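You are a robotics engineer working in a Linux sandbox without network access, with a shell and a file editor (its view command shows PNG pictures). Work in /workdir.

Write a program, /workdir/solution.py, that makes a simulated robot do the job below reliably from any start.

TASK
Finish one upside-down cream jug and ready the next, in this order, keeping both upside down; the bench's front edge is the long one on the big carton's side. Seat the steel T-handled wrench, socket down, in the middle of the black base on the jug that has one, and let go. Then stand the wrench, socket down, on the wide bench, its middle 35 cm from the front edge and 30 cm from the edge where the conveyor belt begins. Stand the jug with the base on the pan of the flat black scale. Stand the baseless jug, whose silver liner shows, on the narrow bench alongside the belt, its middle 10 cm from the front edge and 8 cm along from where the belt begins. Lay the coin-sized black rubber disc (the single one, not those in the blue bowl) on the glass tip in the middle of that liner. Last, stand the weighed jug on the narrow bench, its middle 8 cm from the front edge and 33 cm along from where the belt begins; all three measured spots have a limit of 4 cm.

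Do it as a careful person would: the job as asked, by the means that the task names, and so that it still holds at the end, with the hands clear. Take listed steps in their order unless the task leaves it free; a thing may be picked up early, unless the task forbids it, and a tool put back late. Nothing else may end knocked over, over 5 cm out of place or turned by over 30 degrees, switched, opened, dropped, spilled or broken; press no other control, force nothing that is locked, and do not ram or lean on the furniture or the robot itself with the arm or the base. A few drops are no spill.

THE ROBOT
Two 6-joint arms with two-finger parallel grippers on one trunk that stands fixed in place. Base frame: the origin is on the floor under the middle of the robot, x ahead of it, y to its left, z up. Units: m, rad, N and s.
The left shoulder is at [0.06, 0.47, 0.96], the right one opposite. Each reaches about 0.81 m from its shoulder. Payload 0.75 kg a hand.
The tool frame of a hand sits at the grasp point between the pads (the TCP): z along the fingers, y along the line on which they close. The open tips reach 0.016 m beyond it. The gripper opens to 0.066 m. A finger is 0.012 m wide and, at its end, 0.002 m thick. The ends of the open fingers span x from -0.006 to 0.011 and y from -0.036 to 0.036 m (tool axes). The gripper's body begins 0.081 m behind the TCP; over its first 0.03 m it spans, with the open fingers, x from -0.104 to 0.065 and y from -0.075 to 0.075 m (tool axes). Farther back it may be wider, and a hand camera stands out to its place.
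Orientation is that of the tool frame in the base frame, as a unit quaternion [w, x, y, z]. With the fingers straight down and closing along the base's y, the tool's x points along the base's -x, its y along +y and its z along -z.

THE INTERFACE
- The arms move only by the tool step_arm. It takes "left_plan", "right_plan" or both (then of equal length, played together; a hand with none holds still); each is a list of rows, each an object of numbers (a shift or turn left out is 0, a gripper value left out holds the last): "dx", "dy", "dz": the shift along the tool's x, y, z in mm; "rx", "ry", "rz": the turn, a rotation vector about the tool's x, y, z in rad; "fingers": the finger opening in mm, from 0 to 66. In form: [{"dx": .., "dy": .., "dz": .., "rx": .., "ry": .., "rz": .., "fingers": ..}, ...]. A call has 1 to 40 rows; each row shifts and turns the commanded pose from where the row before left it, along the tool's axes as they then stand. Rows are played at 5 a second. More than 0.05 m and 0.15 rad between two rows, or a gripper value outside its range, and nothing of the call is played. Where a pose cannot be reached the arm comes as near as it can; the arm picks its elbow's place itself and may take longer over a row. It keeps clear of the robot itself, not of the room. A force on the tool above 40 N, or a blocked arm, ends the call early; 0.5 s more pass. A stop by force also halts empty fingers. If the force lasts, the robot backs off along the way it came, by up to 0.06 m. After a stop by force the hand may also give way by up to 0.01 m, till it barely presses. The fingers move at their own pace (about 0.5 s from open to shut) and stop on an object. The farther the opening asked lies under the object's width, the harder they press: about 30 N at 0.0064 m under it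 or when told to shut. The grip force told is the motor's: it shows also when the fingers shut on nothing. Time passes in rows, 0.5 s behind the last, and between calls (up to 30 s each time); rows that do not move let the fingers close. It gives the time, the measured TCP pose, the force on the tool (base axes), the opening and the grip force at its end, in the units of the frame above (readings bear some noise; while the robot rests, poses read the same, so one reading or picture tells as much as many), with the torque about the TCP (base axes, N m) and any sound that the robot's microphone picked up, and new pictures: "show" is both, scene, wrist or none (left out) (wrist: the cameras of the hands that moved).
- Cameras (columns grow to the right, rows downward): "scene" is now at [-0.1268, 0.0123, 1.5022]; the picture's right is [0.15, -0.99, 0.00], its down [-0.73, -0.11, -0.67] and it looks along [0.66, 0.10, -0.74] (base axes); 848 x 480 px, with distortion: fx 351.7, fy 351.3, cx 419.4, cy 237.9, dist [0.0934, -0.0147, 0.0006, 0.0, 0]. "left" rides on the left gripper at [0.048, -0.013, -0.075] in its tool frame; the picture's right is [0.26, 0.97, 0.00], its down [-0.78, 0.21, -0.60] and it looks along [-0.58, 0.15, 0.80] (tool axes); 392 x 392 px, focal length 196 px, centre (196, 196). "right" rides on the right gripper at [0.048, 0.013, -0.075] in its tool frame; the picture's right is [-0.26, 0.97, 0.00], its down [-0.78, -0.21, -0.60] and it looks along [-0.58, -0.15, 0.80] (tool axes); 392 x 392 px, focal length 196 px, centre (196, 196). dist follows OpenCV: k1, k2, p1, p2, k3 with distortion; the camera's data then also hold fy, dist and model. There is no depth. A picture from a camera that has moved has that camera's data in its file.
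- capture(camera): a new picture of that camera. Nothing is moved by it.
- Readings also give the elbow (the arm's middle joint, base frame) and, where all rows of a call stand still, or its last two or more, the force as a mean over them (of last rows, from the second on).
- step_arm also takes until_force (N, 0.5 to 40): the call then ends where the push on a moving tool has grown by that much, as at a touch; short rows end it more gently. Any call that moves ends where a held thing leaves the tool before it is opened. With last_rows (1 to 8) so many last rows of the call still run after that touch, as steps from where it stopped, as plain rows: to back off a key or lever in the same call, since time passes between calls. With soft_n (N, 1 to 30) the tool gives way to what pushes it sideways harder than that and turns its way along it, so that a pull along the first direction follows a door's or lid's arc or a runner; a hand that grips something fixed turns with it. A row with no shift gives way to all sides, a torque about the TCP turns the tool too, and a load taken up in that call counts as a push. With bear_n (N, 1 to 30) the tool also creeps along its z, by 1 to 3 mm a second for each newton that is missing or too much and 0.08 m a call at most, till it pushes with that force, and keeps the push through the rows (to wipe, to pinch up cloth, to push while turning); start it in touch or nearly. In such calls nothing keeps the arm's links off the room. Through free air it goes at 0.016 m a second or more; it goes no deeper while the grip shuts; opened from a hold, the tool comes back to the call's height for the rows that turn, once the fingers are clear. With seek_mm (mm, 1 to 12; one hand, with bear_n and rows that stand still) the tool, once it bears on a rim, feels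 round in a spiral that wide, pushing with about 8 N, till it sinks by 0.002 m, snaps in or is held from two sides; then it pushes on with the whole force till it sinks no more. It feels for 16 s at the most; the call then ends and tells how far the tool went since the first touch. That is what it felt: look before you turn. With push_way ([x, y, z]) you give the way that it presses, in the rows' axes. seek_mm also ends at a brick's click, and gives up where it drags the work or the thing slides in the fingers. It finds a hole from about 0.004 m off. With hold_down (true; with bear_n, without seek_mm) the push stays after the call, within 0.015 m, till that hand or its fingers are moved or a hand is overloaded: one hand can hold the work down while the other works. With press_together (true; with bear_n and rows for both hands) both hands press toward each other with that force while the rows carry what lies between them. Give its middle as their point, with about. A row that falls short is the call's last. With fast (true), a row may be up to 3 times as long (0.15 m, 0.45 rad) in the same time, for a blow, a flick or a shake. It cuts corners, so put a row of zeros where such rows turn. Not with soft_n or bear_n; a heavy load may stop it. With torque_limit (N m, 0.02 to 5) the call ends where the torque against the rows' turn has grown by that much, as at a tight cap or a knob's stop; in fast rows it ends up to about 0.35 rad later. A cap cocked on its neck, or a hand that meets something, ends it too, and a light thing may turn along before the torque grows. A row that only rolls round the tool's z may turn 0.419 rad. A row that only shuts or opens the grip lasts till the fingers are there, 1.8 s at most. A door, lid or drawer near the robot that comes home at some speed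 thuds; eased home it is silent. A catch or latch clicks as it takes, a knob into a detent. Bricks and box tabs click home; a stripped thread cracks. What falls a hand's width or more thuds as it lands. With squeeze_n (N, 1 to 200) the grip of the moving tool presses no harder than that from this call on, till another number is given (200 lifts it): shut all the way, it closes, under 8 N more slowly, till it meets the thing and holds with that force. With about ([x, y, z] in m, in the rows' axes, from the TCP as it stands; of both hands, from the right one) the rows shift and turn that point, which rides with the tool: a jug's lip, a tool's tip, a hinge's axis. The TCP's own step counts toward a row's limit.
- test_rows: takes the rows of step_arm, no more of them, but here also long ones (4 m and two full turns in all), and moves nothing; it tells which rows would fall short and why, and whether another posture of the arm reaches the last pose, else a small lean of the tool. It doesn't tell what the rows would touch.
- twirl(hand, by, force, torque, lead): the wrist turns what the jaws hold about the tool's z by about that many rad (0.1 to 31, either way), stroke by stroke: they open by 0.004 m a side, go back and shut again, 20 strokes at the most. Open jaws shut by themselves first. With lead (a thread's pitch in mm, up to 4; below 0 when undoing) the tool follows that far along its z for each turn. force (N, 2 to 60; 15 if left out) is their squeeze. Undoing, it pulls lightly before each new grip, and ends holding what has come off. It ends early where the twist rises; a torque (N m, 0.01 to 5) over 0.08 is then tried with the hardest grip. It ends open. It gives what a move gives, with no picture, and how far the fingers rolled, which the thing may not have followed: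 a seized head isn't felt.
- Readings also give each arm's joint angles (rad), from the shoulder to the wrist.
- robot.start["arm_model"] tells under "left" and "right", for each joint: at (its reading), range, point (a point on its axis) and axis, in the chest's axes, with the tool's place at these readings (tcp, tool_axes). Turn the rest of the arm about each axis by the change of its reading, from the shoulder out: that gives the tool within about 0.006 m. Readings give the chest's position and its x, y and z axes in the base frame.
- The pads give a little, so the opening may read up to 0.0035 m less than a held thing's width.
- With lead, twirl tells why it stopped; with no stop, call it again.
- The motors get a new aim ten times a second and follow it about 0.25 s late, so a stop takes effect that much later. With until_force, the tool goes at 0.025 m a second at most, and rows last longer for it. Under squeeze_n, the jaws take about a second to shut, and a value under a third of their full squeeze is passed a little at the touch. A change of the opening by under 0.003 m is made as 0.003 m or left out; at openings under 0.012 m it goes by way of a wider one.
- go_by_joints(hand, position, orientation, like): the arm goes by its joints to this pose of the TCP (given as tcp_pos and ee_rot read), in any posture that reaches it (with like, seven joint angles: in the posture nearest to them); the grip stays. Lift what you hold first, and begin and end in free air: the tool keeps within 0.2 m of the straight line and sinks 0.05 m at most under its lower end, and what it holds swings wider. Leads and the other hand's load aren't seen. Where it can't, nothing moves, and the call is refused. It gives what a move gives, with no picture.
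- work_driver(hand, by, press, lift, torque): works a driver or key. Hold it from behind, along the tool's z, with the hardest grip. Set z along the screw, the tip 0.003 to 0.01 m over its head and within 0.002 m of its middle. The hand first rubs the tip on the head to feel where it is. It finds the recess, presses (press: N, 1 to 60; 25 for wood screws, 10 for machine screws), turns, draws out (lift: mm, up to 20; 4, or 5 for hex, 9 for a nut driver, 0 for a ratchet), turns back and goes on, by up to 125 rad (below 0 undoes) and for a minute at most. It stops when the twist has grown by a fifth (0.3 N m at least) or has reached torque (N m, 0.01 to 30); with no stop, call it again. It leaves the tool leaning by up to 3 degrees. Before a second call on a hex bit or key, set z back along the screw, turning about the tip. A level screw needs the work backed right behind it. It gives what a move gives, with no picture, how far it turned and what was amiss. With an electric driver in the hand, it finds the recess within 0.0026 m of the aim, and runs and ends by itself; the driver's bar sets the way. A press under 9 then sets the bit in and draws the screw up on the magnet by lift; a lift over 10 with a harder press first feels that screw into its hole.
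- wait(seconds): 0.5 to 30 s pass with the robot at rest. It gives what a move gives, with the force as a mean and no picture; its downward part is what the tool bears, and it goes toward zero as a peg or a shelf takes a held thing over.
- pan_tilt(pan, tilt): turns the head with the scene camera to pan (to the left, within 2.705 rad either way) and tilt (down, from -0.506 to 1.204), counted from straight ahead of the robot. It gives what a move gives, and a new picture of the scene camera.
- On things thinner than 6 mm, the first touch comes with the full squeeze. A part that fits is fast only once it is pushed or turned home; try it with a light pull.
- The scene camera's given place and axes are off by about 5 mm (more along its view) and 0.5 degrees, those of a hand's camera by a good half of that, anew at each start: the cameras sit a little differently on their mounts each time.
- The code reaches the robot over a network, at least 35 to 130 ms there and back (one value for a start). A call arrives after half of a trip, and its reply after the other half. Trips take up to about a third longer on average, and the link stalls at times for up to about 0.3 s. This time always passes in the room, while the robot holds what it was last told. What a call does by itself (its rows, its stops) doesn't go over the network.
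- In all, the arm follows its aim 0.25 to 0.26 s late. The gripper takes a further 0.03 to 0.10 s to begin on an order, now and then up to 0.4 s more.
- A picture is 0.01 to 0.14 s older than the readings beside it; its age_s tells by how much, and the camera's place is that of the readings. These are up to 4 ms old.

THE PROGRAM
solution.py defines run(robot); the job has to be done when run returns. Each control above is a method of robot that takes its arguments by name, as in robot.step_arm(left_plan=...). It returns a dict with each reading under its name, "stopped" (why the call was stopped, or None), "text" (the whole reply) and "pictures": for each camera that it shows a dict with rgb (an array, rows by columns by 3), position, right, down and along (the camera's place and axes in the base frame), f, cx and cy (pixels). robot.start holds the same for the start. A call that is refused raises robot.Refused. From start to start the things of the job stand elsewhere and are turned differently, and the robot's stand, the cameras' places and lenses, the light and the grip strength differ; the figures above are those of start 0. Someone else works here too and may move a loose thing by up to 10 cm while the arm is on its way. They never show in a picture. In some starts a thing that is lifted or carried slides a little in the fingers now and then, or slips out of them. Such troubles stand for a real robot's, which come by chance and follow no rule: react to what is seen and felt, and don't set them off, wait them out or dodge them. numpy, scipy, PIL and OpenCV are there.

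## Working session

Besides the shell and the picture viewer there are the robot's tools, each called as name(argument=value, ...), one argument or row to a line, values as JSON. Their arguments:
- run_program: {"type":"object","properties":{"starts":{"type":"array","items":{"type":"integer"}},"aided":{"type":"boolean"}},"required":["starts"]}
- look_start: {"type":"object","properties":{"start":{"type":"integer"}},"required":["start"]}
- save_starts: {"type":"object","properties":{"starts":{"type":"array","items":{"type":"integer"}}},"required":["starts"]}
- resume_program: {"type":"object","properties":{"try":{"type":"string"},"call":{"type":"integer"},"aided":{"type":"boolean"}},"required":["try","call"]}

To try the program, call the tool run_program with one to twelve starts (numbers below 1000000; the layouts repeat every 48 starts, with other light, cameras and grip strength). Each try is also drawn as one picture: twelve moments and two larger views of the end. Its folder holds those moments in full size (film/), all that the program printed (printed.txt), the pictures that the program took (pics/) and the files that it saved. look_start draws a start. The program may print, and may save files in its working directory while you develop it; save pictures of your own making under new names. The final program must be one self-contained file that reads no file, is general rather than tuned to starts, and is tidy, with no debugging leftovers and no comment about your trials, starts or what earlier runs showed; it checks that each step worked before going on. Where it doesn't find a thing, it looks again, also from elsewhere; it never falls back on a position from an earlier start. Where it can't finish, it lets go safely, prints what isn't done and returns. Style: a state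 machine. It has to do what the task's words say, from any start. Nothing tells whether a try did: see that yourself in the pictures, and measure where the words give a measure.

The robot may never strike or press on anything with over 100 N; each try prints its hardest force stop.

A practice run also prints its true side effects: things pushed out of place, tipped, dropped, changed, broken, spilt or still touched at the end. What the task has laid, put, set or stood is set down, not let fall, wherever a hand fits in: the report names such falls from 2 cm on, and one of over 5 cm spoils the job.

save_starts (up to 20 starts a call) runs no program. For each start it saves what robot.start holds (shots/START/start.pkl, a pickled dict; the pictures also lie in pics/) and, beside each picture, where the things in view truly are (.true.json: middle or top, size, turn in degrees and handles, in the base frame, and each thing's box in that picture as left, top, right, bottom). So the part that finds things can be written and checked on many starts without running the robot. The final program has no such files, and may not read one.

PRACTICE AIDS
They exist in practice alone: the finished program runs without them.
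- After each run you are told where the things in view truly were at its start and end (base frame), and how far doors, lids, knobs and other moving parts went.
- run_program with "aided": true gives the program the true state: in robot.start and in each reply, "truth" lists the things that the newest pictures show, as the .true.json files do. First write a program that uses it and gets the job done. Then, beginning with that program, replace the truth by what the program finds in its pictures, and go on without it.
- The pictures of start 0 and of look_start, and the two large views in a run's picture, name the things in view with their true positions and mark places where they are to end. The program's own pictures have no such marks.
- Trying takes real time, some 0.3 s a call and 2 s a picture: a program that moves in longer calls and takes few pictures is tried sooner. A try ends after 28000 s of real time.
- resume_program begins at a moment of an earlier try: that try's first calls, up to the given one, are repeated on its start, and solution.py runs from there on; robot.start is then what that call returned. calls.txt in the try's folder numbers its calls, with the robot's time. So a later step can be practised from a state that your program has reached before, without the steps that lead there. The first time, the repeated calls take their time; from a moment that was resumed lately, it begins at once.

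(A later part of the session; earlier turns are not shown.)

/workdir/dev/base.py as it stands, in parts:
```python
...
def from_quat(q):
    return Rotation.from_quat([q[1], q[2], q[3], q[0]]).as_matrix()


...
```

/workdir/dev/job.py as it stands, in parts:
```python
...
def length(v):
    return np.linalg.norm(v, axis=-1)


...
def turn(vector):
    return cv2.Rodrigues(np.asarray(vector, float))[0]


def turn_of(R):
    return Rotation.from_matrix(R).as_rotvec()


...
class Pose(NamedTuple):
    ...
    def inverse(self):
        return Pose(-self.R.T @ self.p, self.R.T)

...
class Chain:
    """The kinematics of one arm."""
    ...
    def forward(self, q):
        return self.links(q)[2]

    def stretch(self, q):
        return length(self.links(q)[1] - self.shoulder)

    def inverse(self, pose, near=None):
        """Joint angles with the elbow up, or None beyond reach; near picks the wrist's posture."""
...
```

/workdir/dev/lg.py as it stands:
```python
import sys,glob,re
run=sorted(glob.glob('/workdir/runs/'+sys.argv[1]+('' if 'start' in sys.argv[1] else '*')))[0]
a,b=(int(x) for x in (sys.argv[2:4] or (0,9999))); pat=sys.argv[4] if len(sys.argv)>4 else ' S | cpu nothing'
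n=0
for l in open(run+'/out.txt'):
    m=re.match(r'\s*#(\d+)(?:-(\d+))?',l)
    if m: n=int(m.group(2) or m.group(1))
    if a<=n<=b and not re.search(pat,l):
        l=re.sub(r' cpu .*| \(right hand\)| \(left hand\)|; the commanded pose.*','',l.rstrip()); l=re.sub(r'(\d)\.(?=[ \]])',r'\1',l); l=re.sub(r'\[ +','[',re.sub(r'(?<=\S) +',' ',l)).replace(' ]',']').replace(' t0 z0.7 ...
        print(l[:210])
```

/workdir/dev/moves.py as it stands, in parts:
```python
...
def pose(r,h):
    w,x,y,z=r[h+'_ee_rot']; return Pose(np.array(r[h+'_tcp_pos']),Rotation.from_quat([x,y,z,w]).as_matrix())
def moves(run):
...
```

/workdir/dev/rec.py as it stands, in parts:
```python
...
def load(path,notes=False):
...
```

```bash
cd /workdir && python3 dev/lg.py 026_start12 8 200 ' S |fingers|held H' | cut -c1-170 | head -80
```

```text
  #5-8 calibrate [49.9 11.8 -71.5]
#9 seat_wrench t=24.5 socket w [438 -338 756] y-136; based va [433 -148 841] y78; baseless [492 97 841] y-4; rubber t [430 -260 724] y-90 t0 z0.72
  #9-9 is_seated False true [10.2 -165.5 -244] t0 dyaw 11.0
  #10-10 choose right z [0.25, 0.24, -0.94] p [443.2 -337.6 782.4] q [14.3 22.6 121.9 29 20.2 -55.1] dyaw -11 q [39.6 10.7 85 -2.6 64.4 7.6]
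  #12 find H Wrench 0.86/184 [434 -347.9 715.1] yaw 50.6 tilt [-4.3 -0.1] d [-6.8 -3.5 -5.1]
  #14 find H Wrench 0.82/285 [434.9 -330.6 718.7] yaw 51.0 tilt [0.8 0.3] d [1.6 1.2 1.4]
  #10-20 take w 7.3 off [-5.4 8.6 -1.4] skew [-3 -2.9 1.1] held-nominal [-2.2 0.1 -0.1]
  #21-22 check_load w 7.3 socket w [437 -334 784] y-136 t5 z0.738
  #25-25 check_load w 7.3 socket w [466 -200 1048] y-153 t2 z1.008
  #25 find H BasedJug 0.90/71 [436.4 -171.2 718.7] yaw 82.7 tilt [1.5 -1.4] d [3.1 -14.5 -0.1]
  #24-25 compare est [41.6 -22.5 50] [-1.2 -1.5 -6.5] true [38.2 -27.5 48] t2 dyaw -6.0
  #28-28 check_load w 7.3 socket w [426 -178 1012] y-146 t1 z0.975
  #28 find H BasedJug 0.93/100 [431 -180.4 720.8] yaw 82.7 tilt [-0.8 -0.4] d [1.5 3.7 1.7]
  #27-28 compare est [-1.2 -4.2 12.1] [-0.1 0.3 0.1] true [-1.8 -5.5 12] t1 dyaw 1.0
  #30-30 check_load w 7.3 socket w [426 -175 1015] y-146 t1 z0.977
  #30 find H BasedJug 0.92/95 [431.5 -180.2 721] yaw 82.7 tilt [-0.7 -0.5] d [0.4 -0.2 0.2]
  #29-30 compare est [-1.6 -1.8 14.8] [0.2 0.1 -0.1] true [-1.8 -2.5 15] t1 dyaw 1.0
  #30-33 inch [1.6 1.8 -0] lead [0.6 13.4 0.8 0.3 -9.3 -1.4]
  #34-34 check_load w 7.3 socket w [427 -174 1013] y-146 t1 z0.975
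  #34 find H BasedJug 0.94/104 [431 -180.7 721] yaw 82.8 tilt [-0.9 -0.3] d [0.1 0.3 -0]
  #33-34 compare est [-0.1 -0.6 12.4] [0.1 -0 -0] true [-0.8 -1.5 13] t1 dyaw 1.0
  #34-49 inch [0.1 0.6 -11.4] lead [-5.5 36 2.2 -0.5 14.6 1]
  #50-50 check_load w 7.3 socket w [426 -175 1009] y-146 t3 z0.967
  #50 find H BasedJug 0.91/98 [431.7 -180.4 721.5] yaw 82.8 tilt [-0.4 -0.6] d [-0.4 -2.1 0.5]
  #49-50 compare est [-1.1 -2.4 8.4] [-2.6 3.2 0.1] true [-1.8 -1.5 9] t3 dyaw 1.0
  #53-53 check_load w 7.3 socket w [428 -174 1015] y-146 t1 z0.977
  #53 find H BasedJug 0.95/104 [431.7 -181.7 720.4] yaw 82.7 tilt [-1 -0.5] d [0.5 1.6 -1.1]
  #52-53 compare est [1.3 -0.7 14.6] [-0.3 0.1 0] true [0.2 -1.5 15] t1 dyaw 1.0
  #53-55 inch [-1.3 0.7 -0] lead [1.5 5.4 1.7 0.8 1.8 -2.6]
  #56-56 check_load w 7.3 socket w [427 -173 1014] y-146 t1 z0.976
  #56 find H BasedJug 0.94/100 [431.5 -180.8 720.5] yaw 82.7 tilt [-0.9 -0.4] d [0.1 0.1 0.1]
  #55-56 compare est [-0.1 0.4 14] [-0.3 0.3 0.3] true [-0.8 -0.5 14] t1 dyaw 1.0
  #56-65 inch [0.1 -0.4 -13] lead [-2.1 36.8 -0.8 -4.4 15.1 4.8]
  #66-66 check_load w 7.3 socket w [426 -174 1009] y-146 t3 z0.968
  #66 find H BasedJug 0.95/94 [431.1 -181.2 720.7] yaw 82.7 tilt [-0.8 -0.4] d [-0.5 -0.8 0.2]
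  #65-66 compare est [-2.7 -1.1 8.8] [-0.3 3 0.4] true [-1.8 -1.5 9] t3 dyaw 1.0
  #69-69 check_load w 7.3 socket w [429 -175 1014] y-147 t2 z0.975
  #69 find H BasedJug 0.93/104 [432.1 -182.2 720] yaw 82.7 tilt [-1.1 -0.6] d [0.3 0.4 -0.7]
  #68-69 compare est [1.2 0.2 14.3] [0.1 -0.5 -0.2] true [1.2 -2.5 14] t2 dyaw 0.0
  #69-70 inch [-1.2 -0.2 -0] lead [1.7 -6.5 -1.3 -2.3 5.7 7.3]
  #71-71 check_load w 7.3 socket w [429 -175 1014] y-146 t2 z0.975
  #71 find H BasedJug 0.94/104 [431.7 -182.1 720] yaw 82.7 tilt [-1.1 -0.5] d [-0.3 0.1 -0]
  #70-71 compare est [0.3 -0.2 13.9] [0.1 -0.4 0.1] true [1.2 -2.5 14] t2 dyaw 1.0
  #71-111 inch [-0.3 0.2 -12.9] lead [0.8 14.5 1.9 -1 -1.3 -1]
  #112-112 check_load w 7.3 socket w [427 -177 1010] y-145 t1 z0.974
  #112 find H BasedJug 0.92/98 [432 -181.3 720] yaw 82.7 tilt [-0.9 -0.6] d [-0.2 0.1 0]
  #111-112 compare est [-0.9 -3 10.6] [-0 0.7 1] true [-0.8 -4.5 10] t1 dyaw 2.0
  #115-115 check_load w 7.3 socket w [428 -173 1017] y-147 t1 z0.979
  #115 find H BasedJug 0.92/100 [432.2 -181.3 720.4] yaw 82.7 tilt [-0.9 -0.5] d [0.8 -0.1 0.4]
  #114-115 compare est [0.8 -0.7 17.3] [-0.6 -0.3 0.1] true [0.2 -0.5 17] t1 dyaw 0.0
  #115-155 inch [-0.8 0.7 -16.3] lead [0.1 11.2 1.2 0.4 0.5 0.1]
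  #156-156 check_load w 7.3 socket w [427 -173 1012] y-147 t1 z0.975
  #156 find H BasedJug 0.91/96 [432 -180.9 720.2] yaw 82.7 tilt [-0.8 -0.5] d [-0.1 -0.1 -0.2]
  #155-156 compare est [-1.4 0.3 12.3] [-0.4 0.3 0] true [-0.8 -0.5 12] t1 dyaw 0.0
  #159-159 check_load w 7.3 socket w [428 -175 1013] y-147 t2 z0.975
  #159 find H BasedJug 0.95/105 [431.9 -181.6 720] yaw 82.6 tilt [-1 -0.5] d [-0.2 0 -0.1]
  #158-159 compare est [1.4 0.6 13.3] [0.2 0 0] true [0.2 -2.5 13] t2 dyaw 0.0
  #159-161 inch [-1.4 -0.6 -0] lead [-1.3 9.5 2.6 2.4 1.7 -1.8]
  #162-162 check_load w 7.3 socket w [427 -175 1013] y-147 t1 z0.975
  #162 find H BasedJug 0.93/101 [432.1 -181.3 720.4] yaw 82.6 tilt [-0.9 -0.6] d [-0.3 -0 0.4]
  #161-162 compare est [0.3 -0.5 12.8] [0.1 0.5 -0] true [-0.8 -2.5 13] t1 dyaw 0.0
```

```bash
cd /workdir && cat > /tmp/i.py <<'EOF'
from moves import *
M=[m for m in moves(sys.argv[1]) if int(sys.argv[2])<=m['n']<=int(sys.argv[3])]
p0=M[0]['p']; C=Chain(M[0]['h']); L=rec.load('/workdir/runs/'+sys.argv[1])
q0=None
for m in M:
    q=C.inverse(pose(L[m['n']][2],m['h']),m['q']); q0=q if q0 is None else q0
    print(m['n'],'p',(m['p']-p0)*1000,'q',(q-q0)*1000,'c',(m['c'][-1]-q0)*1000)
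EOF
./py /tmp/i.py 026_start6 33 74
```

```text
33 p [0. 0. 0.] q [0. 0. 0. 0. 0. 0.] c [ -0.6 -21.3  -3.2  -2.5  -2.1  -0.8]
34 p [ 0.  -0.1  0. ] q [-0.2 -0.2  0.3  0.1 -0.1 -0.2] c [ -0.6 -21.3  -3.2  -2.5  -2.1  -0.8]
35 p [ 0.3 -1.   0.3] q [-0.1 -1.7  1.3 -4.7  0.4  0.8] c [-0.7  0.4 -3.2 -2.5  3.3 -1.2]
36 p [ 0.3 -1.1 -0.1] q [ 0.2 -0.1  0.2 -5.7  2.6  1.3] c [ 0.8  5.4 -3.2 -6.   8.3 -1.2]
37 p [-0.5 -2.3 -4.5] q [-0.6  7.6  1.8 -5.3 11.3 -0.9] c [ 1.8 10.4 -3.2 -7.  13.3 -1.2]
38 p [-0.5 -2.4 -5.1] q [-1.2  8.6  2.1 -4.2 11.7 -1.7] c [ 2.9 10.4 -2.7 -7.   8.9 -1.9]
39 p [-0.6 -2.2 -5.1] q [ 0.1  9.4  0.9 -6.2 13.  -1.9] c [ 4.2 10.4 -2.4 -7.   8.9 -2.8]
40 p [-1.5 -1.1 -5.4] q [ 3.5  9.8  1.5 -6.5 12.1 -2.9] c [ 5.2 10.4 -2.4 -7.5  8.9 -3. ]
41 p [-1.2 -1.5 -5.5] q [ 2.3  9.6  2.1 -6.5 11.6 -2.1] c [-0.1 10.4 -2.4 -7.8  8.9 -4. ]
42 p [-1.1 -1.5 -5.6] q [ 1.7 11.   0.3 -5.3 13.8 -3. ] c [ 0.2 10.4 -2.4 -7.8  8.9 -4. ]
43 p [-1.1 -1.5 -5.6] q [ 1.7 11.   0.3 -5.3 13.8 -3. ] c [ 0.2 10.4 -2.4 -7.8  8.9 -4.1]
44 p [-1.1 -1.5 -5.7] q [ 1.7 11.   0.6 -5.4 13.4 -3. ] c [ 0.2 10.4 -2.4 -7.8  8.9 -4.1]
45 p [-1.  -1.5 -5.8] q [ 1.5 11.3  0.6 -5.3 13.2 -3.2] c [ 0.2 10.4 -2.4 -7.8  8.9 -4.1]
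46 p [-1.  -1.5 -5.9] q [ 1.5 11.3  0.9 -5.3 12.8 -3.2] c [ 0.2 10.4 -2.4 -7.8  8.9 -4.3]
47 p [-1.  -1.5 -5.9] q [ 1.5 11.3  0.9 -5.3 12.8 -3.2] c [ 0.2 10.4 -2.4 -7.8  8.9 -4.3]
48 p [-1.  -1.3 -6.1] q [ 1.9 11.8  0.9 -5.4 12.3 -2.8] c [ 0.2 10.4 -2.4 -7.8  8.9 -4.3]
49 p [-0.9 -1.3 -6.2] q [ 1.7 12.1  0.9 -5.4 12.1 -3. ] c [ 0.2 10.4 -2.4 -7.8  8.9 -4.3]
50 p [-0.9 -1.3 -6.3] q [ 1.7 12.1  1.2 -5.4 11.8 -2.9] c [ 0.2 10.4 -2.4 -7.8  8.9 -4.3]
51 p [-0.9 -1.3 -6.3] q [ 1.7 12.1  1.2 -5.4 11.8 -2.9] c [ 0.2 10.4 -2.4 -7.8  8.9 -4.3]
52 p [-0.9 -1.3 -6.4] q [ 1.7 12.1  1.5 -5.4 11.4 -2.9] c [ 0.2 10.4 -2.4 -7.8  8.9 -4.3]
53 p [-0.8 -1.3 -6.5] q [ 1.5 12.4  1.5 -5.3 11.2 -3.1] c [ 0.2 10.4 -2.4 -7.8  8.9 -4.3]
54 p [-0.8 -1.3 -6.5] q [ 2.5 13.1  0.4 -7.5 12.7 -1.1] c [ 0.2 10.4 -2.4 -7.8  8.8 -4.3]
55 p [-0.8 -1.3 -6.6] q [ 2.5 13.2  0.7 -7.5 12.4 -1.1] c [ 0.3 10.4 -2.4 -8.8  8.8 -4.3]
56 p [-0.8 -1.4 -6.7] q [ 2.3 13.   1.3 -7.4 12.  -1.3] c [ 0.3 10.4 -2.4 -8.8  8.8 -4.3]
57 p [-0.8 -1.4 -6.7] q [ 2.3 13.   1.3 -7.4 12.  -1.3] c [ 0.3 10.4 -2.4 -8.8  8.8 -4.3]
58 p [-0.7 -1.4 -6.8] q [ 2.1 13.2  1.3 -7.4 11.7 -1.5] c [ 0.3 10.4 -2.4 -8.8  8.8 -4.3]
59 p [-0.7 -1.4 -6.8] q [ 2.1 13.2  1.3 -7.4 11.7 -1.5] c [ 0.3 10.4 -2.4 -8.8  8.8 -4.3]
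60 p [-0.7 -1.4 -6.8] q [ 2.1 13.2  1.3 -7.4 11.7 -1.5] c [ 0.3 10.4 -2.4 -8.8  8.8 -4.3]
61 p [-0.7 -1.4 -6.8] q [ 2.1 13.2  1.3 -7.4 11.7 -1.5] c [ 0.3 10.4 -2.4 -8.8  8.8 -4.3]
62 p [-0.6 -1.3 -6.8] q [ 2.1 13.7  0.7 -7.4 11.9 -1.5] c [ 0.3 10.4 -2.4 -8.8  8.8 -4.3]
63 p [-0.6 -1.4 -6.8] q [ 1.9 13.5  1.  -7.4 11.8 -1.7] c [ 0.3 10.4 -2.4 -8.8 11.8 -4.3]
64 p [-0.6 -1.3 -6.8] q [ 1.  13.   1.7 -5.  10.4 -5.5] c [ 0.3 10.4 -2.4 -8.8  9.4 -4.3]
65 p [-0.6 -1.3 -6.8] q [ 1.  13.   1.7 -5.  10.4 -5.5] c [ 0.3 10.4 -2.4 -8.3 10.9 -6.6]
66 p [-0.5 -1.2 -6.9] q [ 1.  13.5  1.4 -5.  10.2 -5.5] c [ 0.3 10.4 -2.4 -8.3 12.5 -6.6]
67 p [-0.5 -1.3 -7. ] q [ 2.1 12.7  2.9 -7.8  8.6 -5.8] c [ 0.3 15.4 -2.4 -8.3 14.4 -6.6]
68 p [-0.5 -1.3 -7.1] q [ 1.6 13.9  1.4 -6.7 10.7 -6.5] c [ 0.3 20.4 -1.6 -9.1 16.  -6.8]
69 p [-0.8 -1.8 -7.8] q [ 1.8 16.7 -1.  -7.7 17.4 -6.3] c [ 0.3 25.4 -1.6 -9.1 17.6 -7.5]
70 p [-0.7 -1.7 -7.9] q [ 1.8 17.2 -1.3 -7.7 17.3 -6.3] c [ 0.3 25.4 -1.6 -9.1 15.  -7.5]
71 p [-0.7 -1.7 -7.9] q [ 1.8 17.2 -1.3 -7.7 17.3 -6.3] c [ 0.3 25.4 -1.6 -9.1 14.8 -7.5]
72 p [-0.7 -1.6 -7.9] q [ 2.  17.4 -1.6 -7.7 17.3 -6.1] c [ 0.3 25.4 -1.6 -9.1 14.8 -7.5]
73 p [-0.6 -1.6 -7.9] q [ 1.8 17.7 -2.  -7.7 17.4 -6.3] c [ 0.3 25.4 -1.7 -9.1 14.8 -7.5]
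74 p [-0.6 -1.5 -7.9] q [ 2.  17.9 -2.3 -7.7 17.5 -6.1] c [ 0.3 25.4 -2.  -9.1 14.8 -7.5]
```

```bash
cd /workdir && grep -n "Trouble\|STOP\|^#\|touch_down\|choose\| take " runs/026_start12/out.txt | cut -c1-210 | sed -n 3,40p
```

```text
16:  #10-10 choose right z [0.25, 0.24, -0.94] p [ 443.2 -337.6  782.4] q [ 14.3  22.6 121.9  29.   20.2 -55.1] dyaw -11 q [39.6 10.7 85.  -2.6 64.4  7.6] cpu 0.0
19:  #10-20 take w 7.3 off [-5.4  8.6 -1.4] skew [-3.  -2.9  1.1] held-nominal [-2.2  0.1 -0.1] cpu 0.3
104:  #217-220 touch_down True lag [1.5 1.5 6.3] F [13.4, 9.5, 17.2] cpu 0.0
105:#224 seat_wrench t=259.4 socket w [ 429. -172. 1000.] y-147 t0 z0.964; based va [ 433. -148.  841.] y77 t0 z0.72; baseless [492.  97. 841.] y-4 t0 z0.72; rubber t [ 430. -260.  724.] y-90 t0 z0.72
109:#225 stand_wrench t=260.2 socket w [ 429. -172. 1000.] y-147 t0 z0.964; based va [ 433. -148.  841.] y77 t0 z0.72; baseless [492.  97. 841.] y-4 t0 z0.72; rubber t [ 430. -260.  724.] y-90 t0 z0.72
114:  #227-227 choose left z [0.51, -0.78, -0.36] p [ 481.6 -144.  1029.3] q [55.1 46.8 47.1  5.9 17.5 83.7] dyaw 45 q [  9.1  56.4  80.5  -6.2 -25.7  94.5] cpu 0.1
119:  #227-242 take w 7.8 off [ 0.3  4.9 -4.5] skew [ 2.3 -0.9  3.7] held-nominal [ 1.5 -0.1 -0.3] cpu 2.5
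122:  #245 STOP stretch 0.585 the left arm was stopped: stopped in row 4 (left hand): the force on the tool passed its limit at 40 N (the readings are from after the stop); the com
123:  #246 STOP stretch 0.583 the left arm was stopped: stopped in row 3 (left hand): the force on the tool passed its limit at 40 N (the readings are from after the stop); the com
124:  #247 STOP stretch 0.584 the left arm was stopped: stopped in row 7 (left hand): the force on the tool passed its limit at 40 N (the readings are from after the stop); the com
125:  #248 STOP stretch 0.583 the left arm was stopped: stopped in row 5 (left hand): the force on the tool passed its limit at 40 N (the readings are from after the stop); the com
126:Trouble with the wrench: the left arm was stopped: stopped in row 5 (left hand): the force on the tool passed its limit at 40 N (the readings are from after the stop); the commanded pose is now the measured
127:  #249 STOP stretch 0.588 the left arm was stopped: stopped in row 8 (left hand): the force on the tool passed its limit at 40 N (the readings are from after the stop); the com
128:  #251 STOP stretch 0.590 the left arm was stopped: stopped in row 3 (left hand): the force on the tool passed its limit at 40 N (the readings are from after the stop); the com
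129:  #252 STOP stretch 0.587 the left arm was stopped: stopped in row 3 (left hand): the force on the tool passed its limit at 40 N (the readings are from after the stop); the com
130:  #253 STOP stretch 0.587 the left arm was stopped: stopped in row 3 (left hand): the force on the tool passed its limit at 40 N (the readings are from after the stop); the com
131:  #254 STOP stretch 0.587 the left arm was stopped: stopped in row 3 (left hand): the force on the tool passed its limit at 40 N (the readings are from after the stop); the com
132:Trouble with the wrench: the left arm was stopped: stopped in row 3 (left hand): the force on the tool passed its limit at 40 N (the readings are from after the stop); the commanded pose is now the measured
133:  #256 STOP stretch 0.593 the left arm was stopped: stopped in row 5 (left hand): the force on the tool passed its limit at 40 N (the readings are from after the stop); the com
134:  #257 STOP stretch 0.592 the left arm was stopped: stopped in row 3 (left hand): the force on the tool passed its limit at 40 N (the readings are from after the stop); the com
135:  #258 STOP stretch 0.591 the left arm was stopped: stopped in row 4 (left hand): the force on the tool passed its limit at 40 N (the readings are from after the stop); the com
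136:  #259 STOP stretch 0.591 the left arm was stopped: stopped in row 4 (left hand): the force on the tool passed its limit at 40 N (the readings are from after the stop); the com
137:Trouble while standing the wrench on the wide bench: the left arm was stopped: stopped in row 4 (left hand): the force on the tool passed its limit at 40 N (the readings are from after the stop); the comman
138:#259 let_go t=318.1 
139:  #260 STOP stretch 0.591 the left arm was stopped: stopped in row 4 (left hand): the force on the tool passed its limit at 40 N (the readings are from after the stop); the com
140:  #261 STOP stretch 0.590 the left arm was stopped: stopped in row 6 (left hand): the force on the tool passed its limit at 40 N (the readings are from after the stop); the com
141:  #262 STOP stretch 0.590 the left arm was stopped: stopped in row 4 (left hand): the force on the tool passed its limit at 40 N (the readings are from after the stop); the com
142:  #263 STOP stretch 0.589 the left arm was stopped: stopped in row 4 (left hand): the force on the tool passed its limit at 40 N (the readings are from after the stop); the com
143:#263 stand_wrench t=323.9 socket w [ 461. -141. 1032.] y-148 t8 z0.98; based va [ 433. -148.  841.] y77 t0 z0.72; baseless [492.  97. 841.] y-4 t0 z0.72; rubber t [ 430. -260.  724.] y-90 t0 z0.72
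144:Trouble while standing the wrench on the wide bench: the left arm cannot reach [0.3 0.5 1.1].
145:#263 let_go t=323.9 
146:  #263-272 touch_down True lag [  2.2  -2.4 -12.7] F [21.0, -24.0, 3.8] cpu 0.0
147:#278 stand_wrench t=343.3 socket w [454. -52. 755.] y138 t90 z0.694; based va [ 395. -156.  841.] y105 t0 z0.72; baseless [492.  97. 841.] y-4 t0 z0.72; rubber t [ 435. -261.  724.] y-90 t0 z0.72
169:  #286-286 choose None cpu 0.1
170:  #286-286 choose right z [0.26, 0.89, -0.36] p [ 400.9 -520.2  785.3] q [-39.1  45.9 112.6  63.3  80.9 105.8] dyaw -30 q [ 15.8  42.4 148.7 -25.9 -81.9 -99.5] cpu 0.1
172:  #289 STOP stretch 0.398 the right arm was stopped: stopped in row 6 (right hand): the force on the tool passed its limit at 51 N (the readings are from after the stop); the c
173:Trouble while standing the wrench on the wide bench: the right arm was stopped: stopped in row 6 (right hand): the force on the tool passed its limit at 51 N (the readings are from after the stop); the comm
174:#289 let_go t=382.1 
```

```bash
cd /workdir && grep -n "Trouble\|STOP\|^#\|touch_down\|choose\| take " runs/026_start6/out.txt | cut -c1-200 | sed -n 3,32p; echo; grep -n "Trouble\|STOP\|^#\|touch_down\|choose\| take " runs/026_start2/out.txt | cut -c1-200 | sed -n 3,22p
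```

```text
27:  #12-12 choose right z [0.17, 0.18, -0.97] p [ 388.9 -344.1  781.9] q [ 17.   17.5 130.   19.7  21.2 -47.2] dyaw -14 q [43.7  5.4 91.1 -3.  69.5 11.9] cpu 0.0
30:  #12-21 take w 7.2 off [0.7 8.6 1.6] skew [-1.7 -0.2  0.4] held-nominal [-0.4 -0.   0.8] cpu 0.3
173:Trouble with the wrench: the wrench does not go into the base.
299:Trouble with the wrench: the wrench does not go into the base.
392:  #1074-1077 touch_down True lag [1.4 1.3 7.1] F [11.4, 7.8, 16.4] cpu 0.0
393:#1081 seat_wrench t=1038.8 socket w [ 380. -172. 1000.] y-147 t0 z0.964; based va [ 383. -148.  841.] y78 t0 z0.72; baseless [438.  67. 841.] y0 t0 z0.72; rubber t [ 380. -260.  724.] y-90 t0 z0.7
397:#1082 stand_wrench t=1039.5 socket w [ 380. -172. 1000.] y-147 t0 z0.964; based va [ 383. -148.  841.] y78 t0 z0.72; baseless [438.  67. 841.] y0 t0 z0.72; rubber t [ 380. -260.  724.] y-90 t0 z0.
402:  #1084-1084 choose left z [0.5, -0.79, -0.36] p [ 334.3 -211.2 1029.1] q [ 71.5  44.8  50.8 -39.   20.5 -47.8] dyaw 30 q [ 19.6  49.2  98.3 -12.8 -36.8 -82.7] cpu 0.1
405:  #1084-1098 take w 7.6 off [-14.8  -1.2   2.7] skew [ 0.5 -0.3 -0.8] held-nominal [-0.1 -2.8 -1.2] cpu 2.5
408:  #1101 STOP stretch 0.576 the left arm was stopped: stopped in row 5 (left hand): the force on the tool passed its limit at 40 N (the readings are from after the stop); the com
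409:  #1102 STOP stretch 0.578 the left arm was stopped: stopped in row 6 (left hand): the force on the tool passed its limit at 40 N (the readings are from after the stop); the com
410:  #1103 STOP stretch 0.576 the left arm was stopped: stopped in row 7 (left hand): the force on the tool passed its limit at 40 N (the readings are from after the stop); the com
411:  #1104 STOP stretch 0.578 the left arm was stopped: stopped in row 8 (left hand): the force on the tool passed its limit at 40 N (the readings are from after the stop); the com
412:Trouble with the wrench: the left arm was stopped: stopped in row 8 (left hand): the force on the tool passed its limit at 40 N (the readings are from after the stop); the commanded pose is now th
413:  #1106 STOP stretch 0.585 the left arm was stopped: stopped in row 6 (left hand): the force on the tool passed its limit at 40 N (the readings are from after the stop); the com
414:  #1107 STOP stretch 0.586 the left arm was stopped: stopped in row 7 (left hand): the force on the tool passed its limit at 40 N (the readings are from after the stop); the com
415:  #1108 STOP stretch 0.586 the left arm was stopped: stopped in row 8 (left hand): the force on the tool passed its limit at 40 N (the readings are from after the stop); the com
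416:  #1109 STOP stretch 0.585 the left arm was stopped: stopped in row 10 (left hand): the force on the tool passed its limit at 40 N (the readings are from after the stop); the co
417:Trouble with the wrench: the left arm was stopped: stopped in row 10 (left hand): the force on the tool passed its limit at 40 N (the readings are from after the stop); the commanded pose is now t
418:  #1111 STOP stretch 0.592 the left arm was stopped: stopped in row 4 (left hand): the force on the tool passed its limit at 40 N (the readings are from after the stop); the com
419:  #1112 STOP stretch 0.592 the left arm was stopped: stopped in row 4 (left hand): the force on the tool passed its limit at 40 N (the readings are from after the stop); the com
420:  #1113 STOP stretch 0.593 the left arm was stopped: stopped in row 8 (left hand): the force on the tool passed its limit at 40 N (the readings are from after the stop); the com
421:  #1114 STOP stretch 0.592 the left arm was stopped: stopped in row 9 (left hand): the force on the tool passed its limit at 40 N (the readings are from after the stop); the com
422:Trouble while standing the wrench on the wide bench: the left arm was stopped: stopped in row 9 (left hand): the force on the tool passed its limit at 40 N (the readings are from after the stop); 
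423:#1114 let_go t=1102.1 
424:  #1114-1131 touch_down True lag [  1.3  -3.2 -18.1] F [11.6, -30.8, -0.3] cpu 0.0
425:#1137 stand_wrench t=1126.0 socket w [685.   4. 758.] y24 t157 z0.707; based va [ 383. -148.  841.] y78 t0 z0.72; baseless [438.  67. 841.] y0 t0 z0.72; rubber t [ 380. -260.  724.] y-90 t0 z0.72
449:  #1151-1151 choose None cpu 0.1
450:  #1151-1151 choose right z [0.7, -0.61, -0.36] p [ 350.9 -660.3  785.2] q [-25.5  37.  154.3  13.8 -75.9  92.6] dyaw -15 q [  56.3   37.4  130.1  -63.6   70.2 -102.8] cpu 0.1
453:Trouble while standing the wrench on the wide bench: the right arm fell short.

38:  #15-15 choose right z [0.25, 0.24, -0.94] p [ 438.7 -273.1  782.2] q [ 24.3  24.6 117.9  20.4  19.7 -38.2] dyaw -12 q [46.2 18.3 74.1 -4.9 68.2 14.5] cpu 0.0
41:  #15-24 take w 7.0 off [ 0.3 -9.2  0. ] skew [-1.8 -1.   0.7] held-nominal [ 1.2  0.3 -0.3] cpu 0.3
174:Trouble with the wrench: the wrench does not go into the base.
299:Trouble with the wrench: the wrench does not go into the base.
415:Trouble while seating the wrench in the base: the wrench does not go into the base.
416:#1025 let_go t=1060.7 
418:  #1026 STOP stretch 0.431 go_by_joints was refused: it found no way there; nothing moved
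423:  #1033-1038 touch_down True lag [3.4 1.  8.1] F [-8.5, -2.6, 15.9] cpu 0.0
424:#1044 seat_wrench t=1099.3 socket w [ 429. -289.  756.] y-161 t0 z0.72; based va [ 436. -101.  841.] y75 t0 z0.72; baseless [560. 133. 841.] y-1 t0 z0.72; rubber t [ 430. -210.  724.] y-90 t0 z0.7
432:  #1048-1048 choose right z [0.32, 0.13, -0.94] p [ 430.1 -275.3  782.3] q [ 29.7  23.2 120.9 -15.1  16.1  20.2] dyaw 7 q [47.  18.3 74.3 -8.2 68.4 18.3] cpu 0.1
435:  #1048-1057 take w 7.0 off [ 0.8 -5.3  0.8] skew [-2.9  1.1  1. ] held-nominal [1.5 0.1 0.6] cpu 1.4
547:Trouble with the wrench: the wrench does not go into the base.
672:Trouble with the wrench: the wrench does not go into the base.
797:Trouble while seating the wrench in the base: the wrench does not go into the base.
798:#2122 let_go t=2199.9 
803:  #2128-2133 touch_down True lag [-0.7  1.2 -1.6] F [-4.5, -4.0, 9.9] cpu 0.0
804:#2139 seat_wrench t=2232.4 socket w [ 425. -276.  756.] y177 t0 z0.72; based va [ 436. -102.  841.] y75 t0 z0.72; baseless [560. 133. 841.] y-1 t0 z0.72; rubber t [ 430. -210.  724.] y-90 t0 z0.72
811:  #2141-2141 choose right z [0.07, 0.93, -0.36] p [ 369.8 -259.5  785.2] q [  4.2  41.6 128.1 -85.3 -70.1 -79.6] dyaw 35 q [ 21.7  23.6  89.5  69.1  91.1 154.7] cpu 0.1
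814:  #2141-2151 take w 6.8 off [-14.3   2.4  -5.3] skew [ 2.4  1.1 -0.1] held-nominal [ 0.1  1.  -0.6] cpu 1.4
820:Trouble with the wrench: the based is not where it was.
```

```bash
cd /workdir && cat > /tmp/s.py <<'EOF'
import sys
from moves import *
L=rec.load('/workdir/runs/'+sys.argv[1]); h=sys.argv[2]; a,b=int(sys.argv[3]),int(sys.argv[4]); C=Chain(h); aim=pose(L[0][2],h)
for n,(nm,k,r) in enumerate(L[1:b+1],1):
    q0=np.delete(L[n-1][2][h+'_joint angles'],2); q=np.delete(r[h+'_joint angles'],2); A=[aim]
    if nm=='go_by_joints' and k['hand']==h:
        w,x,y,z=k['orientation']; aim=Pose(np.array(k['position']),Rotation.from_quat([x,y,z,w]).as_matrix()); A.append(aim)
    elif nm=='step_arm' and h+'_plan' in k:
        for w in k[h+'_plan']: aim=aim@Pose(np.array([w.get(a,0) for a in('dx','dy','dz')])/1000,turn([w.get(a,0) for a in('rx','ry','rz')])); A.append(aim)
    else: continue
    if r['stopped'] or 'out of reach' in r.get('text',''): aim=pose(r,h)
    if n>=a:
        c=np.array([(lambda x: x if x is not None else np.full(6,np.nan))(C.inverse(p,q0)) for p in A])-q0
        print(n,nm,'q0',np.degrees(q0),'dq',(q-q0)*1000,'F',r[h+'_wrist_force'],(r['stopped'] or '')[:17],'stretch %.3f'%C.stretch(q))
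        for j in (1,2,4): print('     c%d'%j,np.round(c[:12,j]*1000))
EOF
./py /tmp/s.py 026_start12 left 241 248; ./py /tmp/s.py 026_start6 left 1099 1102
```

```text
241 step_arm q0 [54.7 46.3 47.4  8.3 20.  85. ] dq [-2.  0.  0.  0.  5. -2.] F [1.1, 0.6, -4.8]  stretch 0.576
     c1 [-11. -35.]
     c2 [ -5. -10.]
     c4 [ 3. -2.]
242 step_arm q0 [54.6 46.3 47.4  8.3 20.3 84.9] dq [ 0.  0.  2.  7.  0. -5.] F [8.3, -11.9, 0.5]  stretch 0.576
     c1 [-35. -35. -35. -35. -35. -35. -35.]
     c2 [-10. -10. -10. -10. -10. -10. -10.]
     c4 [-7. -7. -7. -7. -7. -7. -7.]
243 step_arm q0 [54.6 46.3 47.5  8.7 20.3 84.6] dq [  0.   0. -99. -39. 109.  24.] F [8.1, -11.5, -10.7]  stretch 0.584
     c1 [-35. -80. -87. -83. -89. -83. -83. -83. -83.]
     c2 [ -12.  -25.  -40.  -60.  -82.  -94. -107. -107. -107.]
     c4 [-7.  8. 24. 45. 67. 79. 92. 92. 91.]
244 step_arm q0 [54.6 46.3 41.8  6.5 26.5 86. ] dq [0. 0. 0. 0. 0. 0.] F [8.6, -12.0, -10.9]  stretch 0.584
     c1 [-83. -83.]
     c2 [-8. -8.]
     c4 [-18. -18.]
245 step_arm q0 [54.6 46.3 41.8  6.5 26.5 86. ] dq [-18.  -2.  -2.  11.  24. -30.] F [6.6, -7.1, 2.6] stopped in row 4  stretch 0.585
     c1 [ -83.  -92. -111. -133. -152. -160. -112. -112. -112. -112. -112. -112.]
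     c2 [ -8.  -9.  -9.  -9.  -9.  -9.   9.  30.  57.  83. 104. 112.]
     c4 [-18.  -6.  14.  38.  58.  67.  51.  32.   6. -19. -38. -46.]
246 step_arm q0 [53.6 46.2 41.7  7.1 27.9 84.3] dq [ -1.   0.  17.  12.  -4. -15.] F [-2.7, 5.4, -2.0] stopped in row 3  stretch 0.583
     c1 [   1.  -51.  -91. -109. -131. -150. -158. -110. -110. -110. -110. -110.]
     c2 [ -2.   4. -11. -11. -11. -11. -11.   8.  29.  57.  85. 106.]
     c4 [  2.  -6.  -3.  14.  34.  51.  59.  42.  19. -10. -39. -61.]
247 step_arm q0 [53.5 46.2 42.7  7.8 27.7 83.4] dq [-5.  0. -3.  4.  4.  1.] F [-3.1, 3.9, -2.3] stopped in row 7  stretch 0.583
     c1 [  -0.  -45.  -79.  -79.  -93. -111. -133. -152. -160. -112. -112. -112.]
     c2 [ -1.   1. -17. -24. -23. -23. -23. -22. -22.  -4.  17.  44.]
     c4 [  1. -16. -24. -29. -14.   5.  27.  46.  53.  37.  16. -11.]
248 step_arm q0 [53.2 46.2 42.5  8.  27.9 83.5] dq [ 12.  -1.   2. -14. -30.  11.] F [-6.5, 6.7, -2.5] stopped in row 5  stretch 0.583
     c1 [  -0.   -0.  -44.  -79.  -79.  -93. -111. -133. -152. -160. -112. -112.]
     c2 [ -1.  -3.   0. -14. -21. -20. -20. -20. -19. -19.  -1.  20.]
     c4 [  3. -23. -29. -28. -33. -18.   1.  23.  42.  49.  33.  12.]
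1099 step_arm q0 [ 73.5  43.9  51.3 -46.4  22.7 -39.5] dq [  -2.   -2.  -66.  129.   53. -116.] F [1.8, -2.8, -14.9]  stretch 0.576
     c1 [ -7. -52. -59. -61. -57. -63. -58.]
     c2 [-10. -22. -36. -54. -74. -91. -97.]
     c4 [-0. -1. 10. 25. 41. 54. 59.]
1100 step_arm q0 [ 73.4  43.8  47.5 -39.   25.7 -46.1] dq [ 2. -1. -2.  0.  1.  0.] F [1.9, -4.4, -14.7]  stretch 0.576
     c1 [-56. -56.]
     c2 [-31. -31.]
     c4 [6. 6.]
1101 step_arm q0 [ 73.5  43.7  47.4 -39.   25.8 -46.1] dq [-30.  -2.   2.   2.  19.  18.] F [1.9, -9.2, 1.1] stopped in row 5  stretch 0.576
     c1 [ -55.  -64.  -80.  -99. -114. -121.  -73.  -73.  -73.  -73.  -73. -128.]
     c2 [-29. -24. -24. -24. -24. -24.  -4.  20.  49.  73.  83.  73.]
     c4 [  5.   5.  15.  27.  37.  41.  24.   4. -21. -42. -50. -38.]
1102 step_arm q0 [ 71.8  43.6  47.5 -38.9  26.9 -45.1] dq [-23.  -2. -19.  -7.  21.   7.] F [1.4, -1.7, -1.4] stopped in row 6  stretch 0.578
     c1 [  -1.  -35.  -64.  -80.  -98. -114. -120.  -73.  -73.  -73.  -73.  -73.]
     c2 [  1.  -6. -24. -24. -24. -24. -24.  -4.  20.  49.  73.  83.]
     c4 [ -1.  -0.   4.  12.  20.  28.  31.  13. -10. -37. -61. -70.]
```

```bash
cd /workdir && cat dev/stiff.py; cat > /tmp/t.py <<'EOF'
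import sys
from moves import *
def torques(C,q,r,h):
    T=C.forward(q); F=np.array(r[h+'_wrist_force']); M=np.array(r[h+'_ft_torque']); out=[]
    for e in np.eye(6):
        P=C.forward(q+1e-5*e); out.append((F@(P.p-T.p)+M@turn_of(P.R@T.R.T))/1e-5)
    return np.array(out)
if __name__=='__main__':
  run,h=sys.argv[1:3]; L=rec.load('/workdir/runs/'+run); C=Chain(h)
  for m in moves(run):
    if m['h']==h and int(sys.argv[3])<=m['n']<=int(sys.argv[4]):
        print(m['n'],'dq',(m['q']-m['q0'])[1:3]*1000,'lag',(m['q']-m['c'][-1])[[1,2,4]]*1000,'tau',torques(C,m['q'],L[m['n']][2],h)[[1,2,4]].round(2).tolist(),'F',m['F'],'s %.3f r %.2f'%(C.stretch(m['q']),length((m['p']-C.shoulder)[:2])),'g',m['g'])
EOF
./py /tmp/t.py 026_start12 left 230 275; echo; ./py /tmp/t.py 026_start6 left 1090 1135
```

```text
from job import *; import rec,glob,sys
np.set_printoptions(suppress=True,precision=2,linewidth=200)
def pose(r,h):
    w,x,y,z=r[h+'_ee_rot']; return Pose(np.array(r[h+'_tcp_pos']),Rotation.from_quat([x,y,z,w]).as_matrix())
def jac(C,q):
    T=C.forward(q); J=[]
    for e in np.eye(6):
        U=C.forward(q+1e-5*e); J.append(np.r_[U.p-T.p,turn_of(U.R@T.R.T)]/1e-5)
    return np.array(J).T
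def samples(run):
    L=rec.load(run); aim={h:pose(L[0][2],h) for h in SIDE}; out=[]; last={}
    for n,(nm,k,r) in enumerate(L[1:],1):
        for h in SIDE:
            if nm=='go_by_joints' and k['hand']==h:
                w,x,y,z=k['orientation']; aim[h]=Pose(np.array(k['position']),Rotation.from_quat([x,y,z,w]).as_matrix())
            elif nm=='step_arm' and h+'_plan' in k:
                for w in k[h+'_plan']: aim[h]=aim[h]@Pose(np.array([w.get(a,0) for a in('dx','dy','dz')])/1000,turn([w.get(a,0) for a in('rx','ry','rz')]))
            else: continue
            if r['stopped'] or 'out of reach' in r.get('text',''): aim[h]=pose(r,h); continue
            C=Chain(h); q=np.delete(r[h+'_joint angles'],2); c=C.inverse(aim[h],q)
            if c is None: continue
            tau=jac(C,q).T@np.r_[r[h+'_wrist_force'],r[h+'_ft_torque']]
            out.append(dict(n=n,h=h,q=q,lag=q-c,tau=tau,F=np.array(r[h+'_wrist_force']),d=C.stretch(q),dq=q-last.get(h,q),w=r[h+'_gripper_width'],g=r[h+'_grip_force'],reach=length((pose(r,h).p-C.shoulder)[:2]))); last[h]=q
    return out
if __name__=='__main__':
  for run in sys.argv[1:]:
    S=samples('runs/'+run)
    for h in SIDE:
        s=[x for x in S if x['h']==h and abs(x['q'][4])>.3 and np.abs(x['lag']).max()<.1]; lag=np.array([x['lag'] for x in s]); tau=np.array([x['tau'] for x in s])
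        K=[np.polyfit(lag[:,j],tau[:,j],1) for j in range(6)]
        print(run,h,'K',np.array(K)[:,0],'off',np.array(K)[:3,1],'res',np.array([np.std(tau[:,j]-np.polyval(K[j],lag[:,j])) for j in range(3)]))
        for j in (1,2):
          for loaded in (0,1):
            for sg in (1,-1):
                t=[(x['reach'],x['tau'][j]) for x in s if x['dq'][j]*sg>.015 and (x['g']>20)==loaded]
                if len(t)>2: t=np.array(t); print('   j',j,'load',loaded,'way',sg,len(t),'reach %.2f tau %.2f +- %.2f'%(t[:,0].mean(),t[:,1].mean(),t[:,1].std()),end=';')
          print()
        print('   top F',[(x['n'],round(length(x['F'])),round(x['d'],3)) for x in sorted(s,key=lambda x:-length(x['F']))[:5]].__repr__().replace('np.float64',''))
230 dq [40. 11.] lag [1.9 3.8 3.6] tau [-3.18, -2.82, -0.91] F [ 2.6 -0.8  6.2] s 0.423 r 0.60 g 0.0
231 dq [0. 1.] lag [1.9 4.8 1.6] tau [-3.71, -3.49, -1.16] F [ 2.8 -1.9  7.2] s 0.423 r 0.60 g 0.1
232 dq [ 35. -66.] lag [ 0.1 21.5 -4.8] tau [-0.76, 3.43, 0.8] F [-8.6 14.1 -1.1] s 0.437 r 0.61 g 0.0
234 dq [ 33. -17.] lag [  3.5  26.2 -13.4] tau [-0.39, 3.86, 1.95] F [-14.6  15.9  -2.4] s 0.529 r 0.69 g 0.1
235 dq [ 0. -2.] lag [  3.5  24.2 -13.4] tau [-0.57, 3.55, 1.83] F [-14.   15.1  -2. ] s 0.529 r 0.69 g 0.1
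236 dq [  68. -113.] lag [ 5.9 16.3  0.3] tau [-0.13, 4.3, 2.22] F [-14.2  20.2  -3. ] s 0.545 r 0.70 g 0.1
237 dq [ 143. -213.] lag [ 9.3 14.8  1.7] tau [0.75, 4.72, 2.77] F [-17.2  23.2  -4. ] s 0.570 r 0.73 g 0.0
238 dq [ 35. -56.] lag [ 7.6 11.1  9.5] tau [-1.1, 2.04, 1.83] F [-11.   14.7   0.5] s 0.576 r 0.74 g 0.0
239 dq [-2. -9.] lag [54.8 12.   4.8] tau [5.91, 3.69, 1.31] F [ 0.1 -1.1 -8. ] s 0.577 r 0.74 g 0.1
240 dq [0. 7.] lag [11.1  5.3 -3.1] tau [-2.16, -1.67, -0.84] F [-0.2 -1.5  2.6] s 0.576 r 0.74 g 0.0
241 dq [0. 0.] lag [34.9 10.1  6.6] tau [3.25, 1.99, 0.5] F [ 1.1  0.6 -4.8] s 0.576 r 0.74 g 0.0
242 dq [0. 2.] lag [34.9 12.1  6.6] tau [0.61, -1.64, -1.21] F [  8.3 -11.9   0.5] s 0.576 r 0.74 g 27.5
243 dq [  0. -99.] lag [82.6  7.8 17.7] tau [9.0, 3.93, 0.56] F [  8.1 -11.5 -10.7] s 0.584 r 0.74 g 27.0
244 dq [0. 0.] lag [82.6  7.8 17.7] tau [9.19, 3.96, 0.52] F [  8.6 -12.  -10.9] s 0.584 r 0.74 g 27.0
250 dq [  2. -23.] lag [25.6 -4.5 13.2] tau [5.51, 5.37, 3.09] F [-8.8 10.2 -9.1] s 0.590 r 0.74 g 27.2
255 dq [  4. -85.] lag [13.6 11.8 -1.8] tau [4.77, 5.13, 3.07] F [-10.   13.8  -9.4] s 0.592 r 0.74 g 26.9
264 dq [0. 3.] lag [ 24.1 -10.7  12.4] tau [0.25, -2.64, -2.24] F [ 13.7 -18.3   3.4] s 0.589 r 0.74 g 26.4
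265 dq [-1. 21.] lag [25.1 -3.5  9.1] tau [1.56, -2.32, -2.31] F [ 16.2 -20.9   1.9] s 0.587 r 0.74 g 27.6
266 dq [0. 6.] lag [ 26.8 -10.7  13.5] tau [1.29, -2.29, -2.19] F [ 15.6 -19.3   2. ] s 0.587 r 0.74 g 27.3
267 dq [ 0. 14.] lag [28.3 -9.4 10.7] tau [1.08, -2.3, -2.08] F [ 14.8 -18.4   2. ] s 0.585 r 0.74 g 27.3
268 dq [-2.  8.] lag [ 27.5 -13.6  14.6] tau [1.29, -2.44, -2.24] F [ 16.4 -19.5   1.9] s 0.585 r 0.74 g 26.6
269 dq [ 0. 13.] lag [ 28.4 -12.5  14.4] tau [1.73, -2.0, -1.95] F [ 15.4 -18.5   1. ] s 0.584 r 0.74 g 27.1
270 dq [-2. 12.] lag [ 27.2 -11.9   8.9] tau [0.85, -3.19, -2.59] F [ 18.3 -21.9   2.7] s 0.583 r 0.74 g 26.7
271 dq [0. 7.] lag [ 27.8 -15.9   9.3] tau [0.47, -3.68, -2.85] F [ 18.5 -23.6   3.2] s 0.582 r 0.74 g 27.0
272 dq [0. 8.] lag [ 28.1 -18.6   7.5] tau [0.15, -4.16, -3.12] F [ 21.  -24.    3.8] s 0.582 r 0.74 g 27.2
273 dq [  0. -10.] lag [35.7 -0.9  7.1] tau [7.66, 6.67, 3.02] F [ -8.7  10.  -12.4] s 0.582 r 0.74 g 27.0
274 dq [-2. -4.] lag [33.7 -4.9  0.1] tau [4.34, 1.56, 0.15] F [ 6.2 -7.7 -4.4] s 0.583 r 0.74 g 0.8
275 dq [-131.  163.] lag [29.  -4.3 -6.4] tau [1.49, -3.89, -2.62] F [ 21.5 -23.6   4.1] s 0.567 r 0.72 g 0.1

1090 dq [-12.  -3.] lag [30.6 10.3 10.4] tau [4.97, 2.31, 0.08] F [ 0.4 -6.2 -6.2] s 0.540 r 0.69 g 0.0
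1091 dq [14.  0.] lag [-11.7  -0.3   4.8] tau [-1.99, -1.46, -0.22] F [-0.6 -0.9  3.1] s 0.540 r 0.70 g 0.0
1092 dq [ 124. -184.] lag [-13.5  16.5  -3.3] tau [-1.45, 2.8, 2.21] F [-5.1 23.9 -0.7] s 0.563 r 0.72 g 0.1
1093 dq [ 42. -66.] lag [-8.1 11.7  0.8] tau [-1.82, 2.25, 2.07] F [-5.  23.5 -0.1] s 0.570 r 0.73 g 0.1
1094 dq [-14.   0.] lag [35.5 -1.6  5. ] tau [4.56, 0.28, -1.2] F [  3.6 -18.5  -4. ] s 0.570 r 0.73 g 0.1
1095 dq [12. 12.] lag [-11.7   5.8   1.4] tau [-3.4, -0.78, 0.43] F [-1.4 10.1  3.5] s 0.568 r 0.73 g 0.1
1096 dq [-12. -10.] lag [33.8 11.6  8. ] tau [5.45, 3.66, 0.88] F [ 0.7  1.4 -7.9] s 0.570 r 0.73 g 0.0
1097 dq [-2.  2.] lag [ 7.4  9.  -1.9] tau [0.61, -2.26, -1.61] F [  4.2 -18.1   1.5] s 0.569 r 0.73 g 0.0
1098 dq [0. 1.] lag [ 7.4 10.   0.1] tau [0.33, -0.69, -0.68] F [ 1.8 -5.4 -0.1] s 0.569 r 0.73 g 32.8
1099 dq [ -2. -66.] lag [55.9 31.4 -6. ] tau [10.81, 6.52, 1.48] F [  1.8  -2.8 -14.9] s 0.576 r 0.73 g 32.6
1100 dq [-1. -2.] lag [54.9 29.4 -5. ] tau [10.83, 6.31, 1.26] F [  1.9  -4.4 -14.7] s 0.576 r 0.73 g 32.7
1105 dq [  0. -82.] lag [-2.7  8.1 -1.4] tau [1.81, 4.17, 3.37] F [-6.5 21.2 -6.3] s 0.585 r 0.73 g 32.8
1110 dq [  16. -104.] lag [-6.5 11.6  1.6] tau [1.94, 3.73, 3.23] F [-7.4 18.5 -6.7] s 0.593 r 0.72 g 33.3
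1115 dq [  2. -16.] lag [  5.7 -27.   15.6] tau [-0.93, -1.52, -1.0] F [ 3.6 -7.7  3.5] s 0.594 r 0.73 g 32.8
1116 dq [ 0. 14.] lag [  9.6 -30.6  17.5] tau [-0.31, -1.38, -1.19] F [ 3.8 -9.9  3. ] s 0.593 r 0.73 g 33.0
1117 dq [ 2. 31.] lag [ 15.2 -16.2  12. ] tau [0.04, -2.16, -2.03] F [  7.1 -17.    3.9] s 0.591 r 0.73 g 32.5
1118 dq [ 2. 21.] lag [ 20.3 -11.1   9.1] tau [0.55, -2.33, -2.4] F [  8.2 -20.4   3.6] s 0.589 r 0.73 g 32.9
1119 dq [0. 9.] lag [ 23.1 -17.4  12.9] tau [1.34, -1.98, -2.36] F [  8.3 -21.7   2.7] s 0.589 r 0.73 g 32.4
1120 dq [ 0. 30.] lag [25.6 -2.   5.3] tau [2.1, -2.33, -3.01] F [  9.6 -27.4   2.2] s 0.587 r 0.73 g 33.1
1121 dq [ 0. 12.] lag [27.8 -4.1  6.5] tau [3.25, -1.8, -2.87] F [ 10.6 -28.5   0.7] s 0.586 r 0.73 g 33.5
1122 dq [0. 7.] lag [ 29.7 -10.6   9.4] tau [2.72, -2.12, -2.9] F [ 10.3 -28.2   1.3] s 0.585 r 0.73 g 33.4
1123 dq [ 0. 14.] lag [31.3 -9.6  7.1] tau [2.47, -2.31, -2.88] F [ 10.7 -28.    1.5] s 0.584 r 0.73 g 32.8
1124 dq [ 0. 12.] lag [ 32.7 -10.2   8.5] tau [2.5, -2.26, -2.82] F [ 10.4 -27.5   1.2] s 0.583 r 0.73 g 33.7
1125 dq [ 0. 19.] lag [33.9 -3.3  4.7] tau [3.66, -1.96, -2.94] F [ 11.5 -30.1  -0.3] s 0.581 r 0.73 g 33.5
1126 dq [ 0. 16.] lag [34.8  0.9  1.6] tau [3.77, -2.15, -3.03] F [ 12.2 -31.4  -0.5] s 0.580 r 0.73 g 33.7
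1127 dq [0. 9.] lag [35.6 -1.4  3.4] tau [3.84, -2.02, -2.93] F [ 11.6 -30.8  -0.8] s 0.579 r 0.73 g 33.3
1128 dq [ 0. 10.] lag [36.1 -2.4  6.9] tau [4.06, -0.95, -2.06] F [  9.5 -24.1  -2.2] s 0.578 r 0.73 g 33.1
1129 dq [-2.  5.] lag [34.5 -8.1  8.3] tau [4.45, -1.45, -2.61] F [ 11.  -29.3  -2. ] s 0.578 r 0.73 g 33.1
1130 dq [-2. 11.] lag [32.7 -7.4  4.5] tau [3.51, -2.56, -3.21] F [ 11.6 -32.7  -0.3] s 0.577 r 0.73 g 33.1
1131 dq [-2.  9.] lag [30.7 -8.5  3.5] tau [3.32, -2.46, -2.93] F [ 11.6 -30.8  -0.3] s 0.576 r 0.73 g 32.3
1132 dq [-1.  1.] lag [7.1 9.8 4. ] tau [2.72, 3.12, 1.79] F [-3.3  8.3 -4.6] s 0.576 r 0.73 g 32.8
1133 dq [ 0. -8.] lag [ 7.1  1.8 -8. ] tau [1.52, -1.28, -1.43] F [  5.6 -15.6   0.3] s 0.577 r 0.73 g 0.0
1134 dq [-103.  139.] lag [20.5 -2.2 -2.5] tau [1.88, -3.35, -2.8] F [  9.2 -27.4   2.2] s 0.562 r 0.71 g 0.1
1135 dq [-145.  217.] lag [17.5 -0.  -3.6] tau [2.29, -2.97, -2.25] F [  7.3 -22.6   1. ] s 0.535 r 0.68 g 0.1
```

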